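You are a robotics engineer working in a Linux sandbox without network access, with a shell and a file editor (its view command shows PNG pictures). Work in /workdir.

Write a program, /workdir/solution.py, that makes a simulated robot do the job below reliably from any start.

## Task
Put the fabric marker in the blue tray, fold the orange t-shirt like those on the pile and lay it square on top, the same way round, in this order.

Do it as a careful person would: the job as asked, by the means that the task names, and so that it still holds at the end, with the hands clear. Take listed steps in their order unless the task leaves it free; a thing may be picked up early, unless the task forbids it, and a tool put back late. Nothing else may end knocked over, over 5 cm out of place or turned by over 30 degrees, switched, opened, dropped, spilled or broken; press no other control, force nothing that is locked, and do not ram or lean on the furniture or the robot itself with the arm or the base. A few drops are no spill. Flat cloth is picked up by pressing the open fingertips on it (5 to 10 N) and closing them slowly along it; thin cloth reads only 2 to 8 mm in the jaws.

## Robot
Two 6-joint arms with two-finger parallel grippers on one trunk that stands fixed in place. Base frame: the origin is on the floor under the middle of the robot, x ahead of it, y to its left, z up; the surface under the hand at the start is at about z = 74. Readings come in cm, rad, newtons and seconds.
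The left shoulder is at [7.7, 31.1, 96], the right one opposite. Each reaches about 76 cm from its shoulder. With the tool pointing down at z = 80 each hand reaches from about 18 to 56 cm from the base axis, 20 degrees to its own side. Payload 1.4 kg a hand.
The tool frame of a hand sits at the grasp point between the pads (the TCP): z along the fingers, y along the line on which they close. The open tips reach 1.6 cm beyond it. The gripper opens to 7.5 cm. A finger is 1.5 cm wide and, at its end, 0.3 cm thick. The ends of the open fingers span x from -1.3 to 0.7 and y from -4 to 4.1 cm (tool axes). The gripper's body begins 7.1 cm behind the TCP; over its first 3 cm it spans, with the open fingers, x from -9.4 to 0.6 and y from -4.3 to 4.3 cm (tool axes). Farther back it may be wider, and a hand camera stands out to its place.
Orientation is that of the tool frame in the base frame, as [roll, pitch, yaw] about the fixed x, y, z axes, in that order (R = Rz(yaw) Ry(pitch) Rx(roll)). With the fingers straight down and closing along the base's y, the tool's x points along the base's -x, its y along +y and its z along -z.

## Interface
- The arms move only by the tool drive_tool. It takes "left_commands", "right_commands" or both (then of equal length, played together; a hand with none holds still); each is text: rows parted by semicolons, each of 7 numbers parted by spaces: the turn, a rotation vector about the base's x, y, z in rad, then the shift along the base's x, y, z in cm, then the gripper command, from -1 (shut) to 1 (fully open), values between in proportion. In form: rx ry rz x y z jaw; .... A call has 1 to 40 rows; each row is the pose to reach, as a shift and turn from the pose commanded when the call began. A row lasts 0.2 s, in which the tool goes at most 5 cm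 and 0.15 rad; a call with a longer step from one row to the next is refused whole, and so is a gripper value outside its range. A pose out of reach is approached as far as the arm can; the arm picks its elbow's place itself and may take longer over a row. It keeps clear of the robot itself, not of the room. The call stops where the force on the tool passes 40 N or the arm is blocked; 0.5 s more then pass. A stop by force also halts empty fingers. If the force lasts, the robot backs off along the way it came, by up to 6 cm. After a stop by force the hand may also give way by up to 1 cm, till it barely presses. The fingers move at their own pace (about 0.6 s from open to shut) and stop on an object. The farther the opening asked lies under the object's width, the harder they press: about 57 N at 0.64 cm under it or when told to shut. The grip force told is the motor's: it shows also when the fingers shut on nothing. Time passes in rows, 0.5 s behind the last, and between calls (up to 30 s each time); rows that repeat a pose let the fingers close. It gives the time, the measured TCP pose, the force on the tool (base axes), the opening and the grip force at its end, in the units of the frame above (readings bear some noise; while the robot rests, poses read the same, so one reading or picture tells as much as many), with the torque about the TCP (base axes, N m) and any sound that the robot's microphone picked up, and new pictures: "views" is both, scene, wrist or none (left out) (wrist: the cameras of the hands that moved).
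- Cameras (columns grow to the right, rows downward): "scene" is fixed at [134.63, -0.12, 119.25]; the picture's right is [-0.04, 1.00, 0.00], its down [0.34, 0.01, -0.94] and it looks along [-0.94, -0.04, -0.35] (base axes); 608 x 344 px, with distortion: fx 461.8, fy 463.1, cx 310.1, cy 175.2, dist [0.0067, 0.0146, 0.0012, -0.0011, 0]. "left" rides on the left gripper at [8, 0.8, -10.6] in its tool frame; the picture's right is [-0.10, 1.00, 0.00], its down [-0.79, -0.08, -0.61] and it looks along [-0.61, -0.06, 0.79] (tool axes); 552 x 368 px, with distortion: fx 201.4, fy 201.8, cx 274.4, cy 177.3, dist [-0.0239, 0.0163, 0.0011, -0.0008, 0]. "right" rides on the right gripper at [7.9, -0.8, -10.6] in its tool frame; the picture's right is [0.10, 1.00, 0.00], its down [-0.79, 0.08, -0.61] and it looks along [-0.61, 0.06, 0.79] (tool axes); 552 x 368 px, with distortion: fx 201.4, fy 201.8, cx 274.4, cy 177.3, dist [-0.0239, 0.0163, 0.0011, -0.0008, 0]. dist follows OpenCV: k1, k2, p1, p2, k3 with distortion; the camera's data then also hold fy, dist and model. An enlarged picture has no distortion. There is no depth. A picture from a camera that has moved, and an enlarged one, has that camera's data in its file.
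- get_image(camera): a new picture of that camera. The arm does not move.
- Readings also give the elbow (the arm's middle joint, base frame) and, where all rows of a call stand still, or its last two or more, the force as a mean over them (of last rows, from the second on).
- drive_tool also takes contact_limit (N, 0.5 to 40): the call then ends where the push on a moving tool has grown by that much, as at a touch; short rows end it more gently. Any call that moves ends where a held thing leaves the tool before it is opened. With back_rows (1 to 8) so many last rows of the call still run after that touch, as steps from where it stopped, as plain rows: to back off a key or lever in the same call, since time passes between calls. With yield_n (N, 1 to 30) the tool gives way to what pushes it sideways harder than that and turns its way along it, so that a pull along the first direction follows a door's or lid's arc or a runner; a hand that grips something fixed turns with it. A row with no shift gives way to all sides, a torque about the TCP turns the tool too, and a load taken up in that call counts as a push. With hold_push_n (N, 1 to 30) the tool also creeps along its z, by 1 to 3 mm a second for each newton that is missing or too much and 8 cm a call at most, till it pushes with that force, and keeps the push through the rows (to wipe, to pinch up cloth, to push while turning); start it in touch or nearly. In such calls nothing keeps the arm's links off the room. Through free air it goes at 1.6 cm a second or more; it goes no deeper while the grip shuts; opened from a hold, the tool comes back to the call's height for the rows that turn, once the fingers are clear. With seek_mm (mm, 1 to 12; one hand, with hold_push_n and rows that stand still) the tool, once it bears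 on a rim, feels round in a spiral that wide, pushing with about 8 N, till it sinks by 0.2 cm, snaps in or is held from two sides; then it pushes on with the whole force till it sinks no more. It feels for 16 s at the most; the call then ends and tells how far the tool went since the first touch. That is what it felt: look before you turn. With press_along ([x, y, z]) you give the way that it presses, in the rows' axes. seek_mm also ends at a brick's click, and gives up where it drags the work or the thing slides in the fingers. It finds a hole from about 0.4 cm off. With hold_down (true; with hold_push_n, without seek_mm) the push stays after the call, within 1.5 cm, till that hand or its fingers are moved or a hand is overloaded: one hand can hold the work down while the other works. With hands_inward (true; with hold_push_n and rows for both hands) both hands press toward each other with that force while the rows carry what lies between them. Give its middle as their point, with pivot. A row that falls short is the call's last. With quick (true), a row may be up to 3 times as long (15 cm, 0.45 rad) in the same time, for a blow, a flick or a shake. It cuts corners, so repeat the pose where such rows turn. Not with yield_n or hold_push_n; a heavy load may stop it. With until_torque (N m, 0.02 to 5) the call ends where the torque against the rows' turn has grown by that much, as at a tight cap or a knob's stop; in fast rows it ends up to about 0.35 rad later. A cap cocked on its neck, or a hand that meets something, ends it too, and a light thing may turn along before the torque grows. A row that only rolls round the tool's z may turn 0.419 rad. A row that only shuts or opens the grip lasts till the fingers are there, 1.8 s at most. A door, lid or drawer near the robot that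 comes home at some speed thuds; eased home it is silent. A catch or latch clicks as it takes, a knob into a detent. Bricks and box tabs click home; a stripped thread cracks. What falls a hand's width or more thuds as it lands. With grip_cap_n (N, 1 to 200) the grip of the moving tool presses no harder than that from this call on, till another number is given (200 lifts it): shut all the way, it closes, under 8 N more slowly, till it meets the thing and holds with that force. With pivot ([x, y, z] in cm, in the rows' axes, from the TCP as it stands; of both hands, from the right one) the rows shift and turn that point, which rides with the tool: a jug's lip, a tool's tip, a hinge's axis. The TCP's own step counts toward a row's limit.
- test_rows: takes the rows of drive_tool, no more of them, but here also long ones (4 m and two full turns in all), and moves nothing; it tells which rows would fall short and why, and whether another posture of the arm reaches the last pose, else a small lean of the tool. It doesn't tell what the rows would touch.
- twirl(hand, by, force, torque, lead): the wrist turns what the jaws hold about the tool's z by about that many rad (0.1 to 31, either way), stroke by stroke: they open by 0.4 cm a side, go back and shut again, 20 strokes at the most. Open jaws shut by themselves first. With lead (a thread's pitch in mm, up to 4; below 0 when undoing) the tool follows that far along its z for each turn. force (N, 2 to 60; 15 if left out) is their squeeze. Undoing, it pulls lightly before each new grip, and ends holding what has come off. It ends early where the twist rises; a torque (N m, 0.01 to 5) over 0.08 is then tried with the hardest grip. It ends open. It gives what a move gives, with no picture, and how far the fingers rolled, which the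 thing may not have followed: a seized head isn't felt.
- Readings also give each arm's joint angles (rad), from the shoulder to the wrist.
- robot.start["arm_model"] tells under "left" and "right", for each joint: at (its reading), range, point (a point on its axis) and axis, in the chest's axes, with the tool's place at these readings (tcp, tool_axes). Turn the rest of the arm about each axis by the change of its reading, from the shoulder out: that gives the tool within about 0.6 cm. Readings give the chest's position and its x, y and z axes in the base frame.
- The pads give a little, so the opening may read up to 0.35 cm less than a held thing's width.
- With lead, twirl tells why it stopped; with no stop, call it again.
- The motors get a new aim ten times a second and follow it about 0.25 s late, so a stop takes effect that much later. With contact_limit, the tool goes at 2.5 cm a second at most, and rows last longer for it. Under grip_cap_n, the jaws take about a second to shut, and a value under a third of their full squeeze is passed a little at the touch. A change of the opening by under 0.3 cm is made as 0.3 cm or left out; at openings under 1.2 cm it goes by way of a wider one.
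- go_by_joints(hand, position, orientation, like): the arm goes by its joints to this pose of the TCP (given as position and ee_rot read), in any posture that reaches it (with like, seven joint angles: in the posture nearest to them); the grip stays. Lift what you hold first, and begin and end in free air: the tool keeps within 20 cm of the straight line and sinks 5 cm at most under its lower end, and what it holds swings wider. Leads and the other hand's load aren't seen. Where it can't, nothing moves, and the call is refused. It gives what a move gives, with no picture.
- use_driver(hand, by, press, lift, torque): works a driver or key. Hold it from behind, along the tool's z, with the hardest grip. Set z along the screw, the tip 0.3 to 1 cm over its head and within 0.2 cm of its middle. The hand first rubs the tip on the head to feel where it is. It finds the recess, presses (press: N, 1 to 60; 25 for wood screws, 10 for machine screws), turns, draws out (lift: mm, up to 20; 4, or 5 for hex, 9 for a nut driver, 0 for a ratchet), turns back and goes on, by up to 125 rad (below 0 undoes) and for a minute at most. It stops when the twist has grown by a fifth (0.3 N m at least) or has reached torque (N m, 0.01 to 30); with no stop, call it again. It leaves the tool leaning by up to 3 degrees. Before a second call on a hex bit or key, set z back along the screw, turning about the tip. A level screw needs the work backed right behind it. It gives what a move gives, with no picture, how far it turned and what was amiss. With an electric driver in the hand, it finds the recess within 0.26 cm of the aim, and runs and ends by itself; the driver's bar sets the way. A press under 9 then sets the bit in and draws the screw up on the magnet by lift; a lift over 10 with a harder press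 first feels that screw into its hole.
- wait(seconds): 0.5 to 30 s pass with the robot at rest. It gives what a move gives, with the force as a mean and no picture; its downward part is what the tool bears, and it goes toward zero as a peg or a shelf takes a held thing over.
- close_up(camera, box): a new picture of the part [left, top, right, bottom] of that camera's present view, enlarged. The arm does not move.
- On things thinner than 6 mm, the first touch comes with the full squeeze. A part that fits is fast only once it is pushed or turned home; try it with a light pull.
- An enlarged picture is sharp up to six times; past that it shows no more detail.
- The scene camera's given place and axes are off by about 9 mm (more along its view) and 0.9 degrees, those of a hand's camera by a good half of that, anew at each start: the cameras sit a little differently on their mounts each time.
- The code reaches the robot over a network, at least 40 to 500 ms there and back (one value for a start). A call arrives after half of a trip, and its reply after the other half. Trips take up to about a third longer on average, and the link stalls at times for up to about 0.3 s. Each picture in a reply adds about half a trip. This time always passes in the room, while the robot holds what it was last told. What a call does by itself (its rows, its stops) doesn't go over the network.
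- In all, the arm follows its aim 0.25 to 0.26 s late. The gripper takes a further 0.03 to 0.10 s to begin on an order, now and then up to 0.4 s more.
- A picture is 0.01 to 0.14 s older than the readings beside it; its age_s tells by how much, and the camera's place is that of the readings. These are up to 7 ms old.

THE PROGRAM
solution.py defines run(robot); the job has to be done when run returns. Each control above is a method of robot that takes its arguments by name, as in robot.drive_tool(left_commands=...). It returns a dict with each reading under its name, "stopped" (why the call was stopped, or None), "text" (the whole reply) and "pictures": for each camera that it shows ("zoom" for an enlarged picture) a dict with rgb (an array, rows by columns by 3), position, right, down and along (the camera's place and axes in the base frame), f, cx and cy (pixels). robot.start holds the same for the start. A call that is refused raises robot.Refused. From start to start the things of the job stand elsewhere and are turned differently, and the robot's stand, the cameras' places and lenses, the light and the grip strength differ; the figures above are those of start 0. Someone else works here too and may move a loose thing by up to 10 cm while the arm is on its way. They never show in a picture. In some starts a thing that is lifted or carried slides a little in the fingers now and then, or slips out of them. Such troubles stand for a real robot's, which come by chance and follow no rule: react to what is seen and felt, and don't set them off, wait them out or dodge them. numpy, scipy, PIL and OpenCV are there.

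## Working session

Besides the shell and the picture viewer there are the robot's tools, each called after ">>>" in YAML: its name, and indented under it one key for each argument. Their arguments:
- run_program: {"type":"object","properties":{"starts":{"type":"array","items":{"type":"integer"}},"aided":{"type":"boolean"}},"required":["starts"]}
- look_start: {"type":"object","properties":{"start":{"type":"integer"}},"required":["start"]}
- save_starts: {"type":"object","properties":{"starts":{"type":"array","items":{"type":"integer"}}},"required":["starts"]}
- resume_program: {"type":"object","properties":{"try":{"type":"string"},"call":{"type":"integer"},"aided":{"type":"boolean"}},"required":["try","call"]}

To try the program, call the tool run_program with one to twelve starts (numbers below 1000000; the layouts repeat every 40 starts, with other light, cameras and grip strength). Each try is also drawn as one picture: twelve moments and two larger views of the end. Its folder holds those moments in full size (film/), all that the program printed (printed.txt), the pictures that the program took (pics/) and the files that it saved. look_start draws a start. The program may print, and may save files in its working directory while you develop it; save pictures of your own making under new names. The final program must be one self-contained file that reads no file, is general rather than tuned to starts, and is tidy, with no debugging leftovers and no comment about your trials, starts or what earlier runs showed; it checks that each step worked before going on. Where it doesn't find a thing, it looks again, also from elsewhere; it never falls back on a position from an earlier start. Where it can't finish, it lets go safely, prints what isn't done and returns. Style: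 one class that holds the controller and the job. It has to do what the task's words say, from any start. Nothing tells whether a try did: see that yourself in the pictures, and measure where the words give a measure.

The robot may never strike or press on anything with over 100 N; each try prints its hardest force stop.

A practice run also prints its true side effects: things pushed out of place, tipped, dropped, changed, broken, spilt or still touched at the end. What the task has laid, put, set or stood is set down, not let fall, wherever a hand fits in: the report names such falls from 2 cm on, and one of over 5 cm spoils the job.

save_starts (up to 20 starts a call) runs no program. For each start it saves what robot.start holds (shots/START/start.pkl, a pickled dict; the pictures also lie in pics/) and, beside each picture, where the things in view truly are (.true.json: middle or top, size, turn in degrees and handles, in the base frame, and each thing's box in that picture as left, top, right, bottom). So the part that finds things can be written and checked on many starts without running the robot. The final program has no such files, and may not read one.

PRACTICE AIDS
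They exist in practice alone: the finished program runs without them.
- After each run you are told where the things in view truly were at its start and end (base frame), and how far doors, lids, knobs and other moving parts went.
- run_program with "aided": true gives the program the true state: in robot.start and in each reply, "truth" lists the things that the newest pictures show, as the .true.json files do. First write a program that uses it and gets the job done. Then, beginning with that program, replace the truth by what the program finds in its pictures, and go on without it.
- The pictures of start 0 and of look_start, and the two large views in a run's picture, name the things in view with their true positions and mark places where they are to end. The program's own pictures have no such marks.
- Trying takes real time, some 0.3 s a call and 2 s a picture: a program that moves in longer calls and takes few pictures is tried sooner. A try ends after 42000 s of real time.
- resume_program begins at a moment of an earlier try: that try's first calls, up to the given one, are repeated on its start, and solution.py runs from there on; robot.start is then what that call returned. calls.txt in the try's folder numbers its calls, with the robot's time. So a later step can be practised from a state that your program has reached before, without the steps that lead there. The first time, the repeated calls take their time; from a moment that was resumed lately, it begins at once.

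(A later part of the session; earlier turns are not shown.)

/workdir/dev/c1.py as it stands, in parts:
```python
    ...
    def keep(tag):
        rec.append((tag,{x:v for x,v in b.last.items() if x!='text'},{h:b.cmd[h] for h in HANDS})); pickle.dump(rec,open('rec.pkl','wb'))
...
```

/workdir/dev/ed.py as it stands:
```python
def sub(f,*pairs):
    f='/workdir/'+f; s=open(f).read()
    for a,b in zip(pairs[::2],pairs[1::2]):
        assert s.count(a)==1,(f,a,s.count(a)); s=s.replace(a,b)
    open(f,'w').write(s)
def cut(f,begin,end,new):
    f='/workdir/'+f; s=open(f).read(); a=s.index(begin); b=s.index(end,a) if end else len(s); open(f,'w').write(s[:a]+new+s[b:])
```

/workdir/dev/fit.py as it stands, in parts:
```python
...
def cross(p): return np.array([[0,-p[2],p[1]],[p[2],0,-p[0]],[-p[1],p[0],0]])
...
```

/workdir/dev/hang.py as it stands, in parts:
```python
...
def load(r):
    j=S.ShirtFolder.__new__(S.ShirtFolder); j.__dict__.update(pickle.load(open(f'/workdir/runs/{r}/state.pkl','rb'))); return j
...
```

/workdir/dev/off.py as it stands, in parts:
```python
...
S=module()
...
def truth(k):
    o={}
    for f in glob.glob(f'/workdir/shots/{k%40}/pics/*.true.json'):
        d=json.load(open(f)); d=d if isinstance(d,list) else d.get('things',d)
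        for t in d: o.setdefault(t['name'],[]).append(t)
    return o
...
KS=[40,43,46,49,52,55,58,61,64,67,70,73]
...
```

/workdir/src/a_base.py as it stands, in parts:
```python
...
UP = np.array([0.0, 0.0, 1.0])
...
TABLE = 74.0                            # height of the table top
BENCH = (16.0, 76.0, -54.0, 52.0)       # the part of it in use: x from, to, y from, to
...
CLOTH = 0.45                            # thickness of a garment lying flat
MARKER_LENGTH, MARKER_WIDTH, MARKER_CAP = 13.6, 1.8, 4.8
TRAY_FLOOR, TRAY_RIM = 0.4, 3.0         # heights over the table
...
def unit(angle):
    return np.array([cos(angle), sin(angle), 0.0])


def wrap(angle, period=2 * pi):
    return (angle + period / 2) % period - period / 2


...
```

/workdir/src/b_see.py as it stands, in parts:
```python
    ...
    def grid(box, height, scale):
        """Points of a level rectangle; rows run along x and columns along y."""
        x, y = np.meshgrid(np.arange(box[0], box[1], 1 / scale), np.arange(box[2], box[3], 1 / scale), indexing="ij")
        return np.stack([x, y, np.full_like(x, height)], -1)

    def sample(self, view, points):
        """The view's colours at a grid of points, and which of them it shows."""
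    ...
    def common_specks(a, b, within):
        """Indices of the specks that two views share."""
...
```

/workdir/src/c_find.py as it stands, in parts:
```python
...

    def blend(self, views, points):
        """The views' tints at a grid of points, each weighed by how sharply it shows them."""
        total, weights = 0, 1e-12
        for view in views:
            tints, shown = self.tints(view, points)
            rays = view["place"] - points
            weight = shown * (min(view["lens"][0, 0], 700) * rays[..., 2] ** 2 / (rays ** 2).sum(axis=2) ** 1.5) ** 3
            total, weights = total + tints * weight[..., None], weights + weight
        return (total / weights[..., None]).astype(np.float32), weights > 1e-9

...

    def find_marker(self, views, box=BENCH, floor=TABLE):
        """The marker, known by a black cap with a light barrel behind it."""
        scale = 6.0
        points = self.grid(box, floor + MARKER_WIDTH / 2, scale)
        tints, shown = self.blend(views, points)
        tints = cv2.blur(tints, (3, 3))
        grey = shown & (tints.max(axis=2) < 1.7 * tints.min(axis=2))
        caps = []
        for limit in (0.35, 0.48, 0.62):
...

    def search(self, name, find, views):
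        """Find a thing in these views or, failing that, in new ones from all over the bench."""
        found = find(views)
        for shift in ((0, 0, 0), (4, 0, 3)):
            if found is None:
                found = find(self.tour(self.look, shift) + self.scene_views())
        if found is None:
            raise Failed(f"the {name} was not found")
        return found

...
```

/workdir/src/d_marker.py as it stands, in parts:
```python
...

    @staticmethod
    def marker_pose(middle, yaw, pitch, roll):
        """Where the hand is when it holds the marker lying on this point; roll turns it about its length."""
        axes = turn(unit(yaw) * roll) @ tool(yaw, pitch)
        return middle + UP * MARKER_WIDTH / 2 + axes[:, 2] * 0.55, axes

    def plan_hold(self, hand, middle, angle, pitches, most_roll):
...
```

View /workdir/pics/a.png

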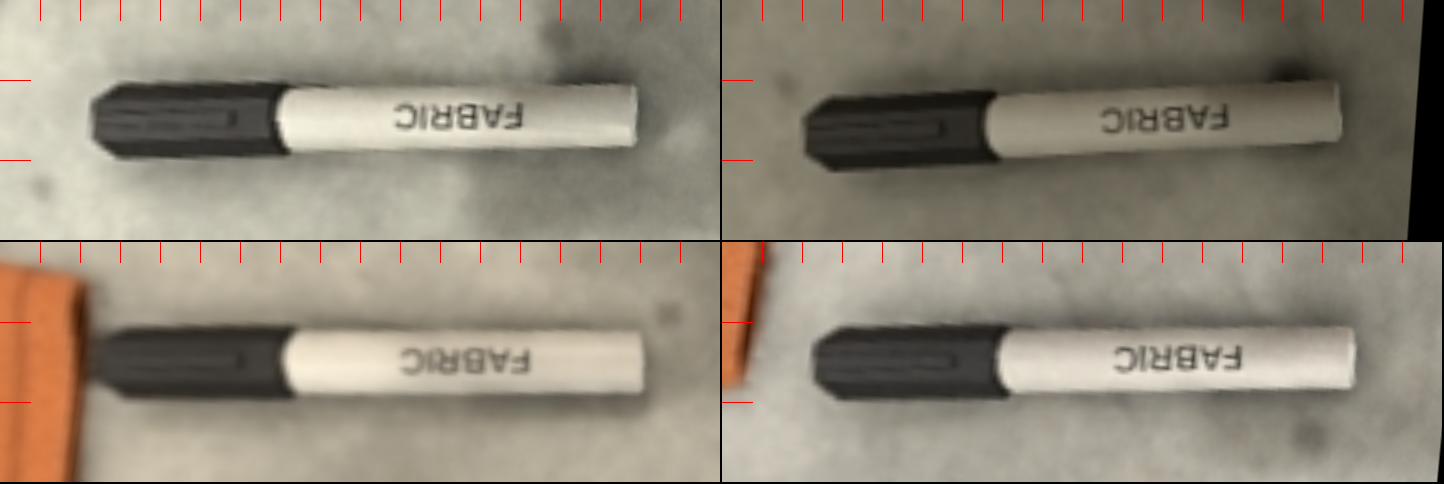

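```bash
cd /workdir/dev; cat ed.py; cat > e7.py <<'E'
from ed import *
cut('/workdir/src/c_find.py','    def find_marker(','    def search(','''    def marker_scores(self, view, joints, angles):
        """How well a view shows the marker lying along each angle with its cap's edge at each point."""
        ahead = np.c_[np.cos(angles), np.sin(angles), 0 * angles]
        beside = np.cross(ahead, view["place"] - joints)
        beside /= np.linalg.norm(beside, axis=1, keepdims=True)
        facing = np.cross(beside, ahead)

        def strip(begin, end, *offsets):
            """The levels of the weakest and the strongest colour along lines on or beside the marker."""
            points = [joints + ahead * along + beside * offset + facing * max(0, MARKER_RADIUS ** 2 - offset ** 2) ** 0.5
                      for offset in offsets for along in np.linspace(begin, end, 2 + int(abs(end - begin)))]
            tints, shown = self.tints(view, np.array(points))
            count = np.where(shown.mean(axis=0) >= 0.5, shown.sum(axis=0), np.nan)
            return [(np.log(level + 0.1) * shown).sum(axis=0) / count for level in (tints.min(axis=2), tints.max(axis=2))]

        end = MARKER_LENGTH - MARKER_CAP - 0.5
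        (barrel, brightest), cap = strip(0.6, end, -0.5, 0, 0.5), strip(-3.8, -0.6, -0.5, 0.5)[1]
        outline = barrel - strip(0.6, end, -1.15, 1.15)[0]
        edge = strip(0.2, 0.9, 0)[0] - strip(-0.9, -0.2, 0)[0]
        alone = np.minimum(*(strip(-3.8, -0.6, offset)[1] for offset in (-1.7, 1.7))) - cap
        likely = (outline > 0.06) & (barrel - cap > 0.5) & (brightest - barrel < 0.35) & (alone > 0.15) & (edge > 0.5)
        return np.where(likely, np.minimum(outline, 0.6) + 0.3 * (barrel - cap + edge), 0)

    def fit_marker(self, view, cap):
        """The marker whose cap a view shows near this point, or None."""
        joint, angle = cap, 0.0
        for turns, shifts, sidesteps in ((np.arange(0, 2 * pi, 0.09), np.arange(0, 5, 0.6), np.arange(-2, 3) * 0.4),
                                         (np.arange(-5, 6) * 0.02, np.arange(-4, 5) * 0.15, np.arange(-4, 5) * 0.1)):
            angles, along, aside = (a.ravel() for a in np.meshgrid(angle + turns, shifts, sidesteps))
            joints = joint + np.c_[along * np.cos(angles) - aside * np.sin(angles),
                                   along * np.sin(angles) + aside * np.cos(angles), 0 * angles]
            scores = self.marker_scores(view, joints, angles)
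            if scores.max() == 0:
                return None
            joint, angle = joints[scores.argmax()], angles[scores.argmax()]
        return {"middle": joint + unit(angle) * (MARKER_LENGTH / 2 - MARKER_CAP) - UP * MARKER_RADIUS,
                "angle": angle, "score": scores.max()}

    def find_marker(self, views, box=BENCH, floor=TABLE):
        """The marker, known by a black cap with a white barrel behind it."""
        scale = 6.0
        points = self.grid(box, floor + MARKER_RADIUS, scale)
        tints, shown = self.blend(views, points)
        tints = cv2.blur(tints, (3, 3))
        grey = shown & (tints.max(axis=2) < 1.7 * tints.min(axis=2))
        caps = []
        for limit in (0.35, 0.48, 0.62):
            labels, count = ndimage.label(ndimage.binary_opening(grey & (tints.max(axis=2) < limit), np.ones((5, 5))))
            for blob in (points[labels == k + 1] for k in range(count)):
                if 4 < len(blob) / scale ** 2 < 30 and all(np.linalg.norm(blob.mean(axis=0) - cap) > 1 for cap in caps):
                    caps.append(blob.mean(axis=0))
        found = []
        for cap in caps:
            showing = [view for view in views if self.sample(view, cap[None, None])[1].all()]
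            fits = (self.fit_marker(view, cap) for view in sorted(showing, key=lambda v: -self.sharpness(v, cap))[:3])
            found.append(next(filter(None, fits), None))
        return max(filter(None, found), key=lambda marker: marker["score"], default=None)

''')
sub('/workdir/src/c_find.py','''    def blend(self, views, points):''','''    @staticmethod
    def sharpness(view, points):
        rays = view["place"] - points
        return min(view["lens"][0, 0], 700) * rays[..., 2] ** 2 / (rays ** 2).sum(axis=-1) ** 1.5

    def blend(self, views, points):''','''            rays = view["place"] - points
            weight = shown * (min(view["lens"][0, 0], 700) * rays[..., 2] ** 2 / (rays ** 2).sum(axis=2) ** 1.5) ** 3
''','''            weight = shown * self.sharpness(view, points) ** 3
''')
sub('/workdir/src/a_base.py','MARKER_LENGTH, MARKER_WIDTH, MARKER_CAP = 13.6, 1.8, 4.8','MARKER_LENGTH, MARKER_RADIUS, MARKER_CAP = 13.6, 0.85, 4.7')
sub('/workdir/src/d_marker.py','middle + UP * MARKER_WIDTH / 2 + axes[:, 2] * 0.55','middle + UP * MARKER_RADIUS + axes[:, 2] * 0.5')
E
python3 e7.py; grep -n MARKER_WIDTH ../src/*.py
cat > m4.py <<'E'
from hang import *
from off import show,truth,survey,KS
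import glob,os,time
W=lambda a:np.degrees(S.wrap(a,np.pi))
def f(m): return 'None' if not m else '%s %.2f s%.2f'%(m['middle'][:2].round(1),m['angle']%6.283,m['score'])
for d in sorted(glob.glob('/workdir/runs/01[6-9]*')):
    r=os.path.basename(d)
    if not os.path.exists(d+'/state.pkl'): continue
    j=load(r); k=int(r.split('start')[1]); M=truth(k)['fabric marker'][0]
    if 'survey' not in j.keep: continue
    t=time.time(); m=j.find_marker(j.keep['survey']); t=time.time()-t
    print(r,'survey',(m['middle']-M['centre'])[:2].round(1) if m else None,m and '%.0f s%.2f'%(W(m['angle']-np.radians(M['yaw'])),m['score']),'%.1fs'%t,end=' | ')
    for v in j.keep.get('looks',[])[:6]: print(v['camera'][0],f(j.find_marker([v])),end=' | ')
    print('\n     scene',end=' ')
    for v in j.keep['zooms'][:8]: print(f(j.find_marker([v])),end=' | ')
    print()
E
python3 m4.py 2>&1 | cut -c1-300
```

```text
def sub(f,*pairs):
    f='/workdir/'+f; s=open(f).read()
    for a,b in zip(pairs[::2],pairs[1::2]):
        assert s.count(a)==1,(f,a,s.count(a)); s=s.replace(a,b)
    open(f,'w').write(s)
def cut(f,begin,end,new):
    f='/workdir/'+f; s=open(f).read(); a=s.index(begin); b=s.index(end,a) if end else len(s); open(f,'w').write(s[:a]+new+s[b:])
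../src/a_base.py:23:MARKER_LENGTH, MARKER_WIDTH, MARKER_CAP = 13.6, 1.8, 4.8
../src/c_find.py:153:        points = self.grid(box, floor + MARKER_WIDTH / 2, scale)
../src/d_marker.py:10:        return middle + UP * MARKER_WIDTH / 2 + axes[:, 2] * 0.55, axes
016_start0 survey [ 0.9 -0. ] -1 s0.74 0.7s | l [51.3 30.7] 3.24 s0.67 | l [24.9 25. ] 4.41 s0.90 | r [25.3 26.1] 4.38 s0.88 | r [ 63.5 -37.6] 1.86 s0.91 | l None | r [ 39.7 -23.1] 0.15 s0.57 | 
     scene [ 68.7 -52.6] 0.18 s0.75 | [51.2 30.6] 3.21 s0.69 | [ 68.7 -52.6] 0.18 s0.74 | [25.2 25. ] 4.08 s0.65 | [ 68.7 -52.6] 0.18 s0.75 | [ 61.7 -37.4] 1.89 s0.90 | [ 18.1 -10.4] 1.41 s0.43 | 
016_start1 survey [-0.4  0.7] -1 s0.66 0.6s | l [49.7 39.4] 2.55 s0.61 | l [53.2 47.2] 2.55 s0.76 | l [53.2 47.1] 2.55 s0.65 | l [24.5 24.9] 4.38 s0.79 | r [24.7 25.4] 4.41 s0.86 | r [ 61.8 -35.1] 1.74 s0.89 | 
     scene [17.1 -7.1] 4.83 s0.69 | [17.5 -7.6] 4.92 s0.72 | [ 17.2 -10.4] 4.89 s0.52 | [17.4 -6.4] 4.89 s0.73 | [23.8 25.1] 4.29 s0.56 | [17.4 -6.4] 4.89 s0.73 | [ 17.2 -10.6] 4.89 s0.53 | [ 60.6 -34.2] 1.77 s0.91 | 
016_start10 survey [-0.8 -0.1] 1 s0.76 0.6s | l [48.1 39.5] 3.33 s0.65 | l None | l [40.1 41.4] 3.33 s0.67 | l [24.7 24.8] 4.41 s0.88 | r [25.2 25.9] 4.41 s0.90 | r [ 56.1 -36.7] 4.17 s0.87 | 
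     scene [ 52.4 -51.7] 2.91 s0.64 | [ 50.5 -51.1] 2.64 s0.75 | [ 52.3 -51.8] 2.94 s0.65 | [ 50.6 -51.3] 2.64 s0.75 | [ 52.4 -51.8] 2.94 s0.64 | [ 50.6 -51.3] 2.64 s0.75 | [ 42.6 -51.7] 2.97 s0.57 | [ 54.6 -39.7] 4.14 s0.90 | 
016_start11 survey [-0.4  0.2] 1 s0.77 0.6s | l [40.5 34.8] 2.97 s0.63 | l [24.8 24.8] 4.41 s0.86 | r [25.2 25.8] 4.41 s0.88 | r [ 52.2 -35. ] 1.50 s0.91 | l None | r [ 33.7 -19.8] 1.86 s0.52 | 
     scene [ 44.8 -33.9] 4.23 s0.65 | [17.6 41.9] 4.86 s0.42 | [25.5 26.8] 4.44 s0.74 | [25.5 26.7] 4.44 s0.82 | [ 39.7 -43.5] 4.29 s0.52 | [ 53.  -32.7] 1.47 s0.96 | [ 46.3 -24.4] 1.74 s0.49 | 
016_start2 survey [-0.8 -0. ] -2 s0.73 0.6s | l [54.8 35.6] 2.64 s0.65 | l [26.  24.1] 4.38 s0.81 | r [26.4 27.4] 4.38 s0.88 | r [26.4 25.2] 4.38 s0.88 | r [ 63. -37.] 1.47 s0.92 | l None | 
     scene [ 44.7 -51.9] 0.18 s0.47 | [54.6 35.9] 2.73 s0.76 | [ 44.7 -51.9] 0.18 s0.48 | [25.5 24.2] 4.32 s0.67 | None | [ 61.9 -38.1] 1.50 s0.92 | None | 
016_start3 survey [ 1.  -0.1] 2 s0.80 0.7s | l [38.8 32.3] 3.36 s0.74 | l [24.5 25. ] 4.41 s0.91 | 
     scene [17.8 -5.3] 4.89 s0.92 | [17.9 -8. ] 4.92 s0.83 | [17.9 -5.6] 4.92 s0.89 | [18. -8.] 4.95 s0.84 | 
016_start4 survey [ 0.2 -0.1] 0 s0.73 0.8s | l [40.6 27. ] 2.94 s0.71 | l [26.7 23.8] 4.35 s0.81 | r [27.1 25.1] 4.35 s0.86 | r [ 60.8 -40.3] 2.13 s0.89 | l None | r [ 28.6 -25.7] 0.48 s0.42 | 
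     scene [ 45.1 -35.8] 0.21 s0.37 | [17.3  0.7] 4.86 s0.75 | [ 45.2 -35.4] 0.15 s0.37 | [27.  23.6] 4.11 s0.65 | [ 32.1 -52.4] 3.21 s0.80 | [ 59.1 -40.1] 2.16 s0.89 | [17.4 -0.6] 4.86 s0.78 | [17.4 -2.9] 4.92 s0.53 | 
016_start5 survey [0.2 0.1] 1 s0.79 0.7s | l [56.7 31.7] 3.30 s0.77 | l [25.9 23.8] 4.38 s0.87 | r [26. 24.] 4.41 s0.87 | r [ 54.2 -36.2] 1.41 s0.92 | l None | r [ 45.2 -26.5] 2.61 s0.41 | 
     scene [17.9  5.6] 1.29 s0.80 | [17.6  1.2] 1.41 s0.85 | [17.5 -1.5] 4.89 s0.85 | [17.7 -2.7] 4.89 s0.82 | [ 59.9 -52. ] 0.27 s0.79 | [ 53.2 -36. ] 1.44 s0.93 | [17.7 -2.3] 4.89 s0.83 | [ 53.5 -36. ] 1.53 s0.92 | 
016_start6 survey [-1.1  0.2] -2 s0.77 0.8s | l [54.1 38. ] 2.28 s0.73 | l [24.6 24.9] 4.41 s0.83 | r [25.  26.1] 4.41 s0.84 | r [ 55.9 -40. ] 1.83 s0.92 | l [69.3 16.3] 3.36 s0.60 | r None | 
     scene [17.4 -2.4] 4.86 s0.70 | [17.4 -0.9] 4.83 s0.69 | [17.4 -2.4] 4.86 s0.70 | [17.2  0.1] 4.83 s0.68 | [ 45.7 -46.2] 1.68 s0.69 | [ 52.9 -40.7] 1.68 s0.91 | [17.2 -0.1] 4.83 s0.68 | 
016_start7 survey [-1.3  0.2] 1 s0.76 0.6s | l [60.4 31.5] 2.58 s0.73 | l [25.  25.1] 4.38 s0.80 | r [25.  26.1] 4.38 s0.88 | r [ 51.9 -39.7] 1.86 s0.91 | l [68.   5.3] 3.03 s0.52 | r None | 
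     scene [ 42.2 -41.1] 5.25 s0.39 | [59.6 32. ] 2.58 s0.71 | [ 43.3 -33.4] 0.75 s0.39 | [24.4 24.9] 4.32 s0.71 | None | [ 50.1 -39.2] 1.80 s0.90 | None | 
016_start8 survey [-0.6  0.2] -2 s0.73 0.8s | l [53.6 35.9] 2.40 s0.67 | l [25.  24.6] 4.41 s0.81 | r [25.2 25.9] 4.41 s0.84 | r [ 54.1 -37.6] 4.50 s0.90 | l None | r [ 32.8 -19.9] 1.74 s0.51 | 
     scene [17.9 -6.6] 4.86 s0.71 | [18.2  3.2] 1.35 s0.52 | [18.1 -8.3] 4.92 s0.64 | [18.2 -6.9] 5.04 s0.81 | [18.  -7.7] 4.89 s0.67 | [ 51.4 -38.5] 4.53 s0.91 | [18.4 -7.1] 5.04 s0.80 | 
016_start9 survey [0.6 0.4] -0 s0.82 0.5s | l [51.  39.3] 3.21 s0.71 | l [24.7 25. ] 4.38 s0.91 | r [24.9 25.7] 4.38 s0.85 | r [ 60.3 -38.1] 1.74 s0.90 | l None | r None | 
     scene [ 53.1 -52.4] 3.00 s0.51 | [50.7 39. ] 3.12 s0.57 | [ 53.1 -52.4] 3.00 s0.52 | [23.4 25.2] 4.41 s0.70 | [ 51.4 -43.3] 1.50 s0.56 | [ 58.3 -38. ] 1.74 s0.90 | [18. 44.] 4.92 s0.32 | [ 21.5 -52. ] 6.00 s0.54 | 
019_start0 survey [0.6 0. ] -1 s0.75 0.6s | l [51.3 30.7] 3.24 s0.65 | l [27.9 24.9] 4.35 s0.82 | r [28.3 25.9] 4.35 s0.87 | r [ 63.6 -37.8] 1.83 s0.90 | l None | r [19.5  4.5] 1.74 s0.44 | 
     scene [ 68.8 -52.6] 0.18 s0.74 | [51.2 30.6] 3.21 s0.68 | [18.3 -3.1] 4.92 s0.77 | [28.2 25. ] 4.05 s0.66 | [ 56.5 -41.1] 1.95 s0.88 | [ 61.9 -37.6] 1.86 s0.90 | [ 18.1 -10.4] 1.41 s0.42 | [ 19.5 -52. ] 5.37 s0.50 | 
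019_start12 survey [-0.6  0.6] -1 s0.65 0.7s | l [46.3 38.3] 2.31 s0.63 | l [28.  24.9] 4.35 s0.79 | r None | r [ 18.9 -46.9] 5.22 s0.25 | r None | 
     scene [ 17.8 -50.1] 5.01 s0.78 | [46.2 38.5] 2.34 s0.42 | [ 17.4 -49.8] 4.92 s0.82 | [28.  24.6] 4.02 s0.55 | 
019_start13 survey [-1.9  0.5] 1 s0.74 0.7s | l [48.6 35.7] 3.09 s0.59 | l [29.9 24.8] 4.32 s0.75 | r [30.9 28.6] 4.32 s0.82 | r [31.8 30. ] 4.35 s0.65 | r [30.2 25.4] 4.32 s0.73 | r [30.3 25.6] 4.32 s0.77 | 
     scene [ 39.9 -40.6] 4.77 s0.41 | [48.3 35.5] 3.00 s0.58 | [30.  24.6] 4.05 s0.57 | [30.1 24.6] 4.05 s0.58 | [30.1 24.7] 4.05 s0.57 | [30.1 24.6] 4.05 s0.58 | [ 58.1 -31.3] 4.56 s0.87 | [ 63.7 -31.2] 4.53 s0.86 | 
019_start14 survey [-0.4  0.7] -1 s0.72 0.7s | l [44.  34.9] 2.34 s0.71 | l [27.8 25.9] 4.35 s0.85 | r [28.8 29.1] 4.35 s0.84 | r [28.9 29.5] 4.35 s0.84 | r [ 57.4 -35.1] 1.95 s0.86 | 
     scene [17.3 -4.2] 4.89 s0.83 | [17.5 -1.8] 1.41 s0.82 | [17.4 -3.9] 4.89 s0.83 | [17.5 -6. ] 4.92 s0.88 | [ 22.7 -52. ] 0.33 s0.82 | [ 53.2 -34.1] 2.43 s0.95 | [17.7 -6.7] 4.98 s0.92 | 
019_start15 survey [0.9 0.3] 0 s0.81 0.7s | l [41.9 28.9] 3.15 s0.73 | l [27.9 25.1] 4.35 s0.80 | r [27.9 25.4] 4.35 s0.78 | r [ 60.5 -40.3] 4.35 s0.86 | l None | r None | 
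     scene [18.2  5. ] 5.10 s0.44 | [41.6 29. ] 3.15 s0.84 | [27.6 24.2] 4.32 s0.77 | [28. 25.] 4.32 s0.71 | [ 65.4 -47.6] 1.20 s0.78 | [ 59.7 -43. ] 4.38 s0.89 | [ 59.9 -43.3] 4.35 s0.87 | [ 59.7 -42.9] 4.38 s0.89 | 
019_start16 survey [ 0.5 -0.3] -1 s0.69 0.5s | l [47.8 36.6] 2.67 s0.63 | l [29.1 24.2] 4.32 s0.79 | l None | l None | l None | l None | 
     scene [ 68.3 -52.4] 0.24 s0.79 | [48.3 35.3] 2.70 s0.53 | [ 68.3 -52.4] 0.24 s0.79 | [30.1 22.6] 4.41 s0.45 | [ 68.3 -52.4] 0.24 s0.79 | [30.  22.6] 4.41 s0.45 | [ 68.3 -52.4] 0.24 s0.79 | [30.1 22.6] 4.41 s0.45 | 
019_start17 survey [-0.9  0.3] 0 s0.80 0.7s | l [61.1 33.2] 3.09 s0.71 | l [28.5 26.5] 4.35 s0.84 | r [28.9 27.4] 4.35 s0.87 | r [ 50.7 -41.8] 1.59 s0.89 | l None | r None | 
     scene [ 66.2 -52.3] 0.21 s0.68 | [59.5 33.2] 3.09 s0.72 | [ 66.1 -52.4] 0.24 s0.69 | [28.9 26.4] 4.14 s0.63 | [ 42.  -39.4] 4.89 s0.84 | [ 49.4 -41.6] 1.59 s0.90 | None | [ 49.5 -41.6] 1.68 s0.89 | 
019_start18 survey [-1.   0.5] -0 s0.73 0.7s | l [38.7 29.4] 2.25 s0.68 | l [28.7 24.6] 4.32 s0.80 | r [ 50.  -41.4] 4.50 s0.44 | r [ 51.5 -52.2] 0.30 s0.79 | r [ 52.7 -52. ] 0.36 s0.80 | r [ 58.4 -50. ] 5.94 s0.39 | 
     scene [ 55.1 -52.3] 2.88 s0.82 | [38.7 29.8] 2.28 s0.72 | [ 55.  -52.3] 2.88 s0.82 | [28.9 24.5] 4.08 s0.65 | [ 55.1 -52.3] 2.88 s0.82 | [28.9 24.5] 4.08 s0.65 | [ 55.1 -52.3] 2.88 s0.82 | [28.9 24.5] 4.08 s0.65 | 
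019_start19 survey [-0.5 -0.5] -2 s0.71 0.7s | l [49.9 36.6] 2.85 s0.70 | l [ 72.3 -48.1] 2.07 s0.41 | l [57.9 39.9] 2.88 s0.76 | l [28.3 25.5] 4.35 s0.82 | r [28.4 26. ] 4.35 s0.88 | r [ 55.2 -37.2] 1.47 s0.90 | 
     scene [ 33.7 -49.3] 1.02 s0.58 | [49.7 36.8] 2.91 s0.71 | [ 33.7 -49.4] 1.02 s0.59 | [57.6 40.3] 2.91 s0.77 | [ 45.  -31.5] 0.69 s0.36 | [28.2 25.2] 4.23 s0.67 | [ 26.  -52.3] 0.18 s0.45 | [ 54.4 -37.9] 1.56 s0.91 | 
019_start20 survey [-0.4 -0.1] -0 s0.77 0.7s | l [49.7 33. ] 2.61 s0.77 | l [27.9 24.8] 4.32 s0.82 | r [28.3 25.5] 4.35 s0.85 | r [ 55.1 -39.6] 1.92 s0.90 | l [69.9 12.3] 3.66 s0.48 | r None | 
     scene [ 52.7 -52.7] 0.18 s0.74 | [49.6 33.2] 2.64 s0.76 | [ 52.9 -52.7] 0.18 s0.74 | [27.5 24.8] 4.29 s0.65 | [ 63.7 -52.3] 0.21 s0.72 | [ 53.6 -39.9] 1.95 s0.88 | None | [ 53.5 -40. ] 1.95 s0.89 | 
019_start7 survey [-1.2  0.1] 1 s0.77 0.6s | l [60.6 31.4] 2.58 s0.72 | l [28. 25.] 4.32 s0.78 | r [27.9 25.9] 4.32 s0.86 | r [ 51.9 -40.2] 1.86 s0.91 | l [69.5 12.6] 3.63 s0.48 | r [ 26.4 -25.9] 0.42 s0.57 | 
     scene [ 42.2 -41.1] 5.25 s0.40 | [59.6 31.9] 2.58 s0.70 | [ 42.7 -41.1] 5.19 s0.39 | [27.3 24.7] 4.26 s0.60 | None | [ 50.1 -39.8] 1.80 s0.90 | None | [ 50.4 -39.7] 1.92 s0.91 | 
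019_start8 survey [-0.6  0.1] -2 s0.74 0.7s | l [53.4 35.7] 2.37 s0.68 | l [58.6 36.1] 2.37 s0.64 | l [58.6 36. ] 2.37 s0.66 | l [28.2 24.9] 4.35 s0.79 | r [28.4 25.8] 4.35 s0.83 | r [ 54.2 -37.5] 4.53 s0.88 | 
     scene [18.1 -6.9] 4.89 s0.70 | [18.3  3. ] 1.35 s0.52 | [ 41.6 -42.1] 4.53 s0.53 | [18.3 -7. ] 5.04 s0.80 | [18.2 -5. ] 1.26 s0.73 | [18.4 -7.2] 5.01 s0.78 | [18.1 -7.8] 4.89 s0.67 | [ 51.3 -38.3] 4.53 s0.90 | Traceback (most recent call last):
  File "/workdir/dev/e7.py", line 2, in <module>
    cut('/workdir/src/c_find.py','    def find_marker(','    def search(','''    def marker_scores(self, view, joints, angles):
    ~~~^^^^^^^^^^^^^^^^^^^^^^^^^^^^^^^^^^^^^^^^^^^^^^^^^^^^^^^^^^^^^^^^^^^^^^^^^^^^^^^^^^^^^^^^^^^^^^^^^^^^^^^^^^^^^^^^^^^^^^^^
            """How well a view shows the marker lying along each angle with its cap's edge at each point."""
            ^^^^^^^^^^^^^^^^^^^^^^^^^^^^^^^^^^^^^^^^^^^^^^^^^^^^^^^^^^^^^^^^^^^^^^^^^^^^^^^^^^^^^^^^^^^^^^^^
    ...<55 lines>...
    
    
    ''')
    ^^^^
  File "/workdir/dev/ed.py", line 7, in cut
    f='/workdir/'+f; s=open(f).read(); a=s.index(begin); b=s.index(end,a) if end else len(s); open(f,'w').write(s[:a]+new+s[b:])
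                       ~~~~^^^
FileNotFoundError: [Errno 2] No such file or directory: '/workdir//workdir/src/c_find.py'
```

```bash
cd /workdir/dev; sed -i "s#'/workdir/src#'src#g" e7.py; python3 e7.py; grep -n MARKER_WIDTH ../src/*.py
cat > m4.py <<'E'
from hang import *
from off import show,truth,survey,KS
import glob,os,time
W=lambda a:np.degrees(S.wrap(a,np.pi))
def f(m): return '-' if not m else '%.1f,%.1f/%.2f/%.1f'%(*m['middle'][:2],m['angle']%6.283,m['score'])
for d in sorted(glob.glob('/workdir/runs/01[6-9]*')):
    r=os.path.basename(d)
    if not os.path.exists(d+'/state.pkl'): continue
    j=load(r); k=int(r.split('start')[1]); M=truth(k)['fabric marker'][0]
    if 'survey' not in j.keep or (r[:3]=='016' and k%2): continue
    t=time.time(); m=j.find_marker(j.keep['survey']); t=time.time()-t
    print(r[1:3],k,(m['middle']-M['centre'])[:2].round(1) if m else None,m and '%.0f s%.1f'%(W(m['angle']-np.radians(M['yaw'])),m['score']),'%.1fs'%t,end=' ')
    for v in j.keep.get('looks',[]): print(v['camera'][0]+f(j.find_marker([v])),end=' ')
    print('\n   S',end=' ')
    for v in j.keep['zooms'][:8]: print(f(j.find_marker([v])),end=' ')
    print()
E
python3 m4.py 2>&1 | cut -c1-260
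```

```text
16 0 [1.  0.2] 2 s1.1 1.1s l51.4,30.6/3.24/1.1 l25.2,25.2/4.39/1.4 r25.1,25.1/4.39/1.4 r63.5,-37.2/1.89/1.4 l- r39.7,-23.3/0.13/0.8 
   S 22.0,-47.2/0.34/1.0 51.2,30.9/3.26/1.3 21.6,-47.7/0.31/1.0 24.1,25.4/4.36/1.2 53.9,-40.3/1.96/1.2 62.0,-37.5/1.91/1.4 - 
16 10 [-0.5 -0.1] -0 s1.2 1.4s l48.2,39.5/3.27/1.1 l42.5,39.4/3.99/0.7 l40.0,41.6/3.35/1.1 l25.0,25.0/4.37/1.3 r24.9,25.2/4.39/1.3 r56.1,-37.1/4.10/1.3 l- r24.1,-22.7/0.68/0.8 
   S 45.6,-50.2/2.29/1.0 48.3,39.6/3.35/1.2 57.4,-48.0/1.18/1.0 40.3,41.3/3.31/1.2 46.3,-50.5/2.34/1.0 24.5,25.1/4.39/1.3 57.8,-49.0/6.03/1.2 55.7,-38.1/4.12/1.4 
16 2 [-0.7 -0. ] -2 s1.2 1.4s l54.7,35.8/2.69/1.1 l26.2,24.4/4.38/1.2 r26.1,26.5/4.39/1.3 r26.0,24.4/4.36/1.2 r62.9,-36.2/1.48/1.4 l73.4,11.8/4.14/0.6 r38.5,-26.1/0.44/0.6 
   S 46.4,-49.5/1.55/0.8 54.7,35.4/2.70/1.3 41.5,-48.6/1.01/0.5 25.3,24.5/4.31/1.2 - 62.2,-37.4/1.53/1.4 - 
16 4 [ 0.5 -0.3] 0 s1.1 1.4s l40.6,27.0/2.95/1.1 l26.8,23.9/4.34/1.2 r26.7,24.5/4.34/1.3 r60.7,-39.9/2.16/1.4 l- r39.9,-30.4/5.87/0.7 l- r- r60.6,-39.7/2.15/1.3 r60.8,-39.6/2.10/1.2 r60.9,-39.6/2.11/1.2 
   S 19.4,8.7/0.52/0.8 40.8,27.0/2.92/1.1 - 26.3,23.9/4.36/1.2 46.5,-35.2/0.23/0.7 59.4,-40.2/2.18/1.4 18.1,45.7/5.19/0.5 - 
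16 6 [-0.8  0. ] -1 s1.2 1.3s l54.2,38.1/2.29/1.2 l24.8,25.1/4.41/1.3 r24.7,25.2/4.43/1.3 r56.0,-39.6/1.87/1.4 l67.7,6.6/3.09/0.7 r40.3,-29.0/5.79/0.7 
   S 67.3,-50.1/1.52/0.8 53.5,37.9/2.26/1.3 67.2,-50.1/1.52/0.8 23.3,25.1/4.40/1.1 42.1,-45.5/2.03/1.2 67.5,-50.1/1.52/0.8 - 
16 8 [-0.3  0.1] -2 s1.2 1.7s l53.6,35.8/2.39/1.1 l25.0,24.8/4.39/1.2 r24.9,25.1/4.39/1.3 r54.3,-37.9/4.46/1.4 l68.9,6.1/3.13/0.6 r39.9,-27.4/5.72/0.8 
   S - 53.3,35.6/2.39/1.1 24.5,25.3/4.06/0.9 24.5,25.4/4.06/1.0 - - - 
19 0 [ 0.9 -0.1] -0 s1.1 1.4s l51.4,30.6/3.24/1.1 l28.0,25.0/4.30/1.2 r27.9,25.1/4.30/1.2 r63.3,-37.2/1.82/1.3 l- r- l64.1,-38.2/1.87/1.1 r19.8,-5.9/6.09/0.9 r63.9,-37.1/1.85/1.3 r71.4,-37.1/5.91/0.8 
   S 22.0,-47.2/0.34/1.0 51.2,30.9/3.26/1.3 21.6,-47.7/0.31/1.0 27.0,25.4/4.30/1.2 54.8,-39.8/1.90/1.2 62.2,-37.7/1.87/1.4 - 22.0,-47.5/0.30/1.0 
19 12 [-0.4  0.4] -2 s1.1 1.6s l46.2,38.3/2.28/1.1 l28.0,24.9/4.34/1.2 r- r- r- 
   S 18.3,-50.5/5.51/1.1 46.5,38.0/2.34/0.9 27.2,25.5/4.25/1.1 27.4,25.3/4.23/1.1 
19 13 [-1.7  0.4] -0 s1.2 1.4s l48.6,35.6/3.08/1.0 l30.0,25.0/4.32/1.1 r30.5,27.6/4.32/1.1 r31.4,29.3/4.32/1.0 r29.9,25.0/4.32/1.1 r30.0,25.1/4.30/1.1 r64.6,-30.7/4.78/1.3 l66.8,6.9/3.20/0.8 r22.7,-20.1/0.89/0.6 l65.3,-31.4/4.65/1.2 r- r64.8,-30.9/4.66/1.3 r65
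   S - 48.6,36.0/3.03/1.1 29.1,25.5/4.25/1.1 29.4,25.4/4.19/1.1 29.1,25.5/4.25/1.1 29.2,25.4/4.31/1.2 58.1,-30.8/4.40/1.1 64.0,-31.0/4.57/1.3 
19 14 [-0.2  0.6] 0 s1.2 1.4s l44.1,35.0/2.36/1.1 l27.8,26.0/4.34/1.3 r28.4,28.3/4.34/1.3 r28.4,28.5/4.34/1.2 r57.5,-35.1/1.98/1.3 
   S 21.0,-51.5/0.04/1.6 44.2,34.8/2.36/1.2 21.1,-51.5/0.04/1.6 27.3,26.4/4.22/1.2 24.6,-51.3/0.36/1.1 21.0,-51.6/0.00/1.6 19.0,46.2/0.55/0.7 
19 15 [1.2 0.2] 1 s1.2 1.6s l41.9,29.0/3.15/1.2 l27.9,25.1/4.36/1.2 r27.8,25.2/4.36/1.1 r60.6,-40.6/4.34/1.3 l- r- l72.6,-38.1/0.62/0.5 r60.8,-40.8/4.31/1.2 l18.3,-8.8/1.10/0.4 r60.6,-41.1/4.34/1.3 l17.6,10.4/1.16/1.3 r17.4,-5.3/1.14/1.1 l- r34.5,-50.3/1.76/0.
   S 65.9,-48.1/1.47/1.0 42.0,28.9/3.22/1.3 65.7,-48.0/1.52/1.0 28.1,25.3/4.30/1.2 65.9,-46.7/1.07/1.3 60.2,-41.6/4.34/1.5 60.4,-41.8/4.34/1.4 60.2,-41.6/4.32/1.5 
19 16 [ 0.7 -0.4] -2 s1.2 1.2s l47.9,36.5/2.68/1.1 l29.0,24.2/4.34/1.2 l- l- l- l- l- l- l- l- 
   S 62.6,-50.3/1.10/1.0 48.9,35.1/2.70/1.0 62.5,-50.4/1.08/0.9 29.7,23.3/4.28/1.1 62.4,-50.3/1.04/1.0 29.8,23.2/4.28/1.1 62.4,-50.3/1.04/1.0 29.7,23.3/4.28/1.1 
19 17 [-1.   0.4] 1 s1.2 1.6s l60.7,33.3/3.12/1.2 l28.4,26.3/4.34/1.3 r28.6,26.5/4.34/1.3 r50.7,-41.1/1.60/1.4 l- r- l55.5,24.0/0.64/0.4 r- r50.9,-40.7/1.55/1.3 r58.3,-32.9/0.74/0.8 
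   S 43.8,-33.2/0.55/0.7 60.9,33.2/3.08/1.2 58.2,-49.6/1.07/0.9 28.0,26.6/4.20/1.1 42.9,-57.0/4.60/1.2 49.6,-41.3/1.60/1.4 28.9,-25.8/2.42/0.5 49.5,-41.5/1.62/1.4 
19 18 [-0.9  0.2] -0 s1.1 1.5s l38.7,29.6/2.27/1.1 l28.7,24.9/4.34/1.2 r55.3,-49.9/5.79/0.5 r46.5,-50.3/1.46/0.9 r71.2,-52.8/0.21/0.9 r- r- r28.6,24.6/4.36/1.2 r28.6,24.7/4.30/1.2 r54.6,-38.8/4.55/1.4 l67.7,6.6/3.10/0.7 r22.9,-25.0/0.82/0.8 l- r- r54.9,-39.1/4
   S 62.1,-50.3/1.08/1.0 38.4,29.5/2.25/1.4 62.1,-50.3/1.12/1.0 27.9,25.1/4.21/1.2 60.5,-50.2/1.10/1.0 27.9,25.1/4.21/1.2 61.9,-50.3/1.08/0.9 27.9,25.1/4.23/1.2 
19 19 [-0.2 -0.6] -2 s1.1 1.5s l50.0,36.7/2.86/1.1 l- l57.7,39.9/2.88/1.1 l28.3,25.4/4.34/1.2 r28.2,25.3/4.30/1.3 r55.2,-36.7/1.52/1.4 l69.3,5.8/3.08/0.7 r23.2,-20.8/0.96/0.8 l18.9,-50.6/2.30/0.6 r- r55.6,-36.5/1.48/1.4 r64.1,-29.5/0.64/0.8 
   S 33.7,-49.1/0.99/1.1 50.1,36.4/2.90/1.2 33.6,-49.1/0.94/1.1 57.8,39.8/2.90/1.4 45.6,-49.1/1.09/1.0 27.8,25.5/4.32/1.2 38.6,-48.2/0.15/1.0 54.5,-37.3/1.53/1.4 
19 20 [-0.4 -0.2] -2 s1.2 1.3s l49.6,33.0/2.59/1.2 l28.1,24.9/4.30/1.3 r27.9,24.9/4.32/1.3 r54.9,-39.1/1.92/1.4 l68.1,5.4/3.35/0.8 r24.1,-23.3/0.57/0.7 l30.3,-22.9/0.92/0.6 r- r55.1,-38.9/1.93/1.4 r46.8,-29.4/1.94/0.7 
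   S 62.5,-49.6/1.16/1.3 49.7,32.9/2.67/1.3 62.4,-49.6/1.14/1.3 27.3,25.1/4.29/1.2 61.7,-49.8/0.99/1.2 54.1,-39.4/2.02/1.3 - 54.2,-39.4/2.00/1.3 
19 7 [-1.3  0.1] -0 s1.1 1.0s l60.3,31.7/2.60/1.1 l27.9,24.9/4.30/1.2 r27.7,25.4/4.32/1.2 r51.7,-40.0/1.80/1.4 l66.9,5.8/3.14/0.7 r23.9,-27.0/0.47/0.7 l- r- r51.8,-39.3/1.79/1.3 r58.3,-31.3/0.21/0.7 
   S - 59.8,31.8/2.59/1.2 - 27.2,25.1/4.22/1.2 - 50.7,-39.7/1.90/1.3 - 50.6,-39.8/1.92/1.4 
19 8 [-0.4 -0.1] -3 s1.2 1.8s l53.5,35.7/2.37/1.1 l58.5,36.2/2.36/1.0 l58.7,36.3/2.41/1.1 l28.4,24.8/4.32/1.2 r28.2,25.0/4.30/1.2 r54.3,-37.9/4.46/1.3 l68.4,6.4/3.21/0.7 r- l- r- r54.4,-38.0/4.51/1.3 r62.7,-27.8/0.98/0.9 
   S - 53.2,35.6/2.39/1.1 - 58.7,35.9/2.41/1.1 27.3,25.6/4.07/1.1 27.9,25.4/4.02/1.0 - - 
```

```bash
cd /workdir/dev; cat > m5.py <<'E'
from hang import *
import glob,os
for d in sorted(glob.glob('/workdir/runs/01[69]*')):
    r=os.path.basename(d)
    if not os.path.exists(d+'/state.pkl'): continue
    j=load(r)
    if 'survey' not in j.keep: continue
    print(r,end=' ')
    for v in j.keep['looks'][:9]:
        n=[len(j.common_specks(v,o,3.0)[0]) for o in j.keep['survey']]
        n2=[len(j.common_specks(v,o,6.0)[0]) for o in j.keep['survey']]
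        print(v['camera'][0],len(v['specks']['xy']) if v['specks'] else 0,sum(n),sum(n2),end=' | ')
    print()
E
python3 m5.py
```

```text
016_start0 l 274 55 55 | l 483 315 351 | r 332 91 139 | r 151 31 30 | l 299 235 319 | r 362 267 281 | 
016_start1 l 339 119 161 | l 381 109 163 | l 252 99 125 | l 432 239 365 | r 319 111 158 | r 190 19 19 | l 260 218 250 | r 314 234 324 | l 645 103 157 | 
016_start10 l 322 225 235 | l 368 244 258 | l 322 189 183 | l 444 480 517 | r 247 177 192 | r 343 227 257 | l 292 373 445 | r 310 335 334 | 
016_start11 l 290 243 281 | l 364 374 374 | r 266 66 184 | r 162 24 24 | l 279 271 385 | r 275 100 130 | 
016_start2 l 300 65 64 | l 470 273 268 | r 282 16 37 | r 306 55 73 | r 187 16 14 | l 335 260 277 | r 278 158 174 | 
016_start3 l 259 70 136 | l 341 184 336 | 
016_start4 l 250 18 65 | l 371 63 108 | r 330 29 76 | r 142 15 15 | l 216 90 120 | r 374 129 193 | l 607 19 44 | r 716 78 151 | r 694 167 179 | 
016_start5 l 255 128 146 | l 433 439 468 | r 315 193 198 | r 256 31 56 | l 320 316 382 | r 282 287 310 | l 722 208 245 | r 789 448 480 | r 784 173 252 | 
016_start6 l 265 81 82 | l 254 222 226 | r 258 91 176 | r 197 65 61 | l 168 137 235 | r 342 375 382 | 
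016_start7 l 203 0 0 | l 362 51 84 | r 260 0 22 | r 173 0 12 | l 261 22 39 | r 264 64 157 | 
016_start8 l 372 123 132 | l 423 300 298 | r 257 51 61 | r 297 44 59 | l 310 247 328 | r 290 142 150 | 
016_start9 l 244 73 95 | l 379 417 439 | r 283 146 200 | r 161 0 10 | l 237 159 233 | r 323 243 276 | l 520 179 192 | r 588 230 245 | r 531 40 117 | 
019_start0 l 256 33 33 | l 463 289 314 | r 335 50 117 | r 136 32 32 | l 315 245 322 | r 180 91 107 | l 779 136 200 | r 687 285 359 | r 629 255 295 | 
019_start12 l 399 222 219 | l 471 384 424 | r 135 52 50 | r 109 36 33 | r 80 0 0 | 
019_start13 l 275 35 49 | l 479 208 272 | r 233 15 46 | r 226 0 13 | r 344 44 170 | r 229 31 66 | r 186 30 37 | l 284 96 124 | r 107 96 104 | 
019_start14 l 347 175 181 | l 432 368 372 | r 266 0 22 | r 257 0 33 | r 166 0 0 | 
019_start15 l 302 81 263 | l 419 150 353 | r 289 41 132 | r 288 67 210 | l 246 0 77 | r 195 82 143 | l 486 17 306 | r 339 401 522 | l 485 238 546 | 
019_start16 l 299 87 124 | l 427 122 207 | l 433 223 325 | l 422 198 297 | l 459 237 327 | l 414 225 328 | l 417 211 310 | l 459 211 313 | l 452 239 350 | 
019_start17 l 280 100 123 | l 486 146 279 | r 263 45 57 | r 168 35 36 | l 285 170 201 | r 146 30 64 | l 715 91 148 | r 615 84 121 | r 555 219 241 | 
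019_start18 l 305 177 181 | l 314 208 222 | r 109 0 0 | r 146 0 0 | r 189 11 11 | r 133 0 0 | r 279 127 227 | r 347 146 179 | r 348 169 173 | 
019_start19 l 248 202 205 | l 298 131 130 | l 229 79 67 | l 414 283 281 | r 376 108 196 | r 251 105 103 | l 281 367 387 | r 127 88 86 | l 613 121 136 | 
019_start20 l 364 155 159 | l 401 350 349 | r 324 93 135 | r 209 30 34 | l 261 182 220 | r 109 84 84 | l 683 148 164 | r 681 313 345 | r 667 63 133 | 
019_start7 l 195 0 0 | l 417 56 101 | r 260 12 25 | r 152 0 0 | l 252 34 69 | r 125 40 75 | l 609 0 0 | r 469 42 57 | r 472 0 32 | 
019_start8 l 347 129 135 | l 396 112 129 | l 302 41 41 | l 422 305 307 | r 267 32 65 | r 283 55 70 | l 332 286 368 | r 128 87 89 | l 657 156 159 | 
```

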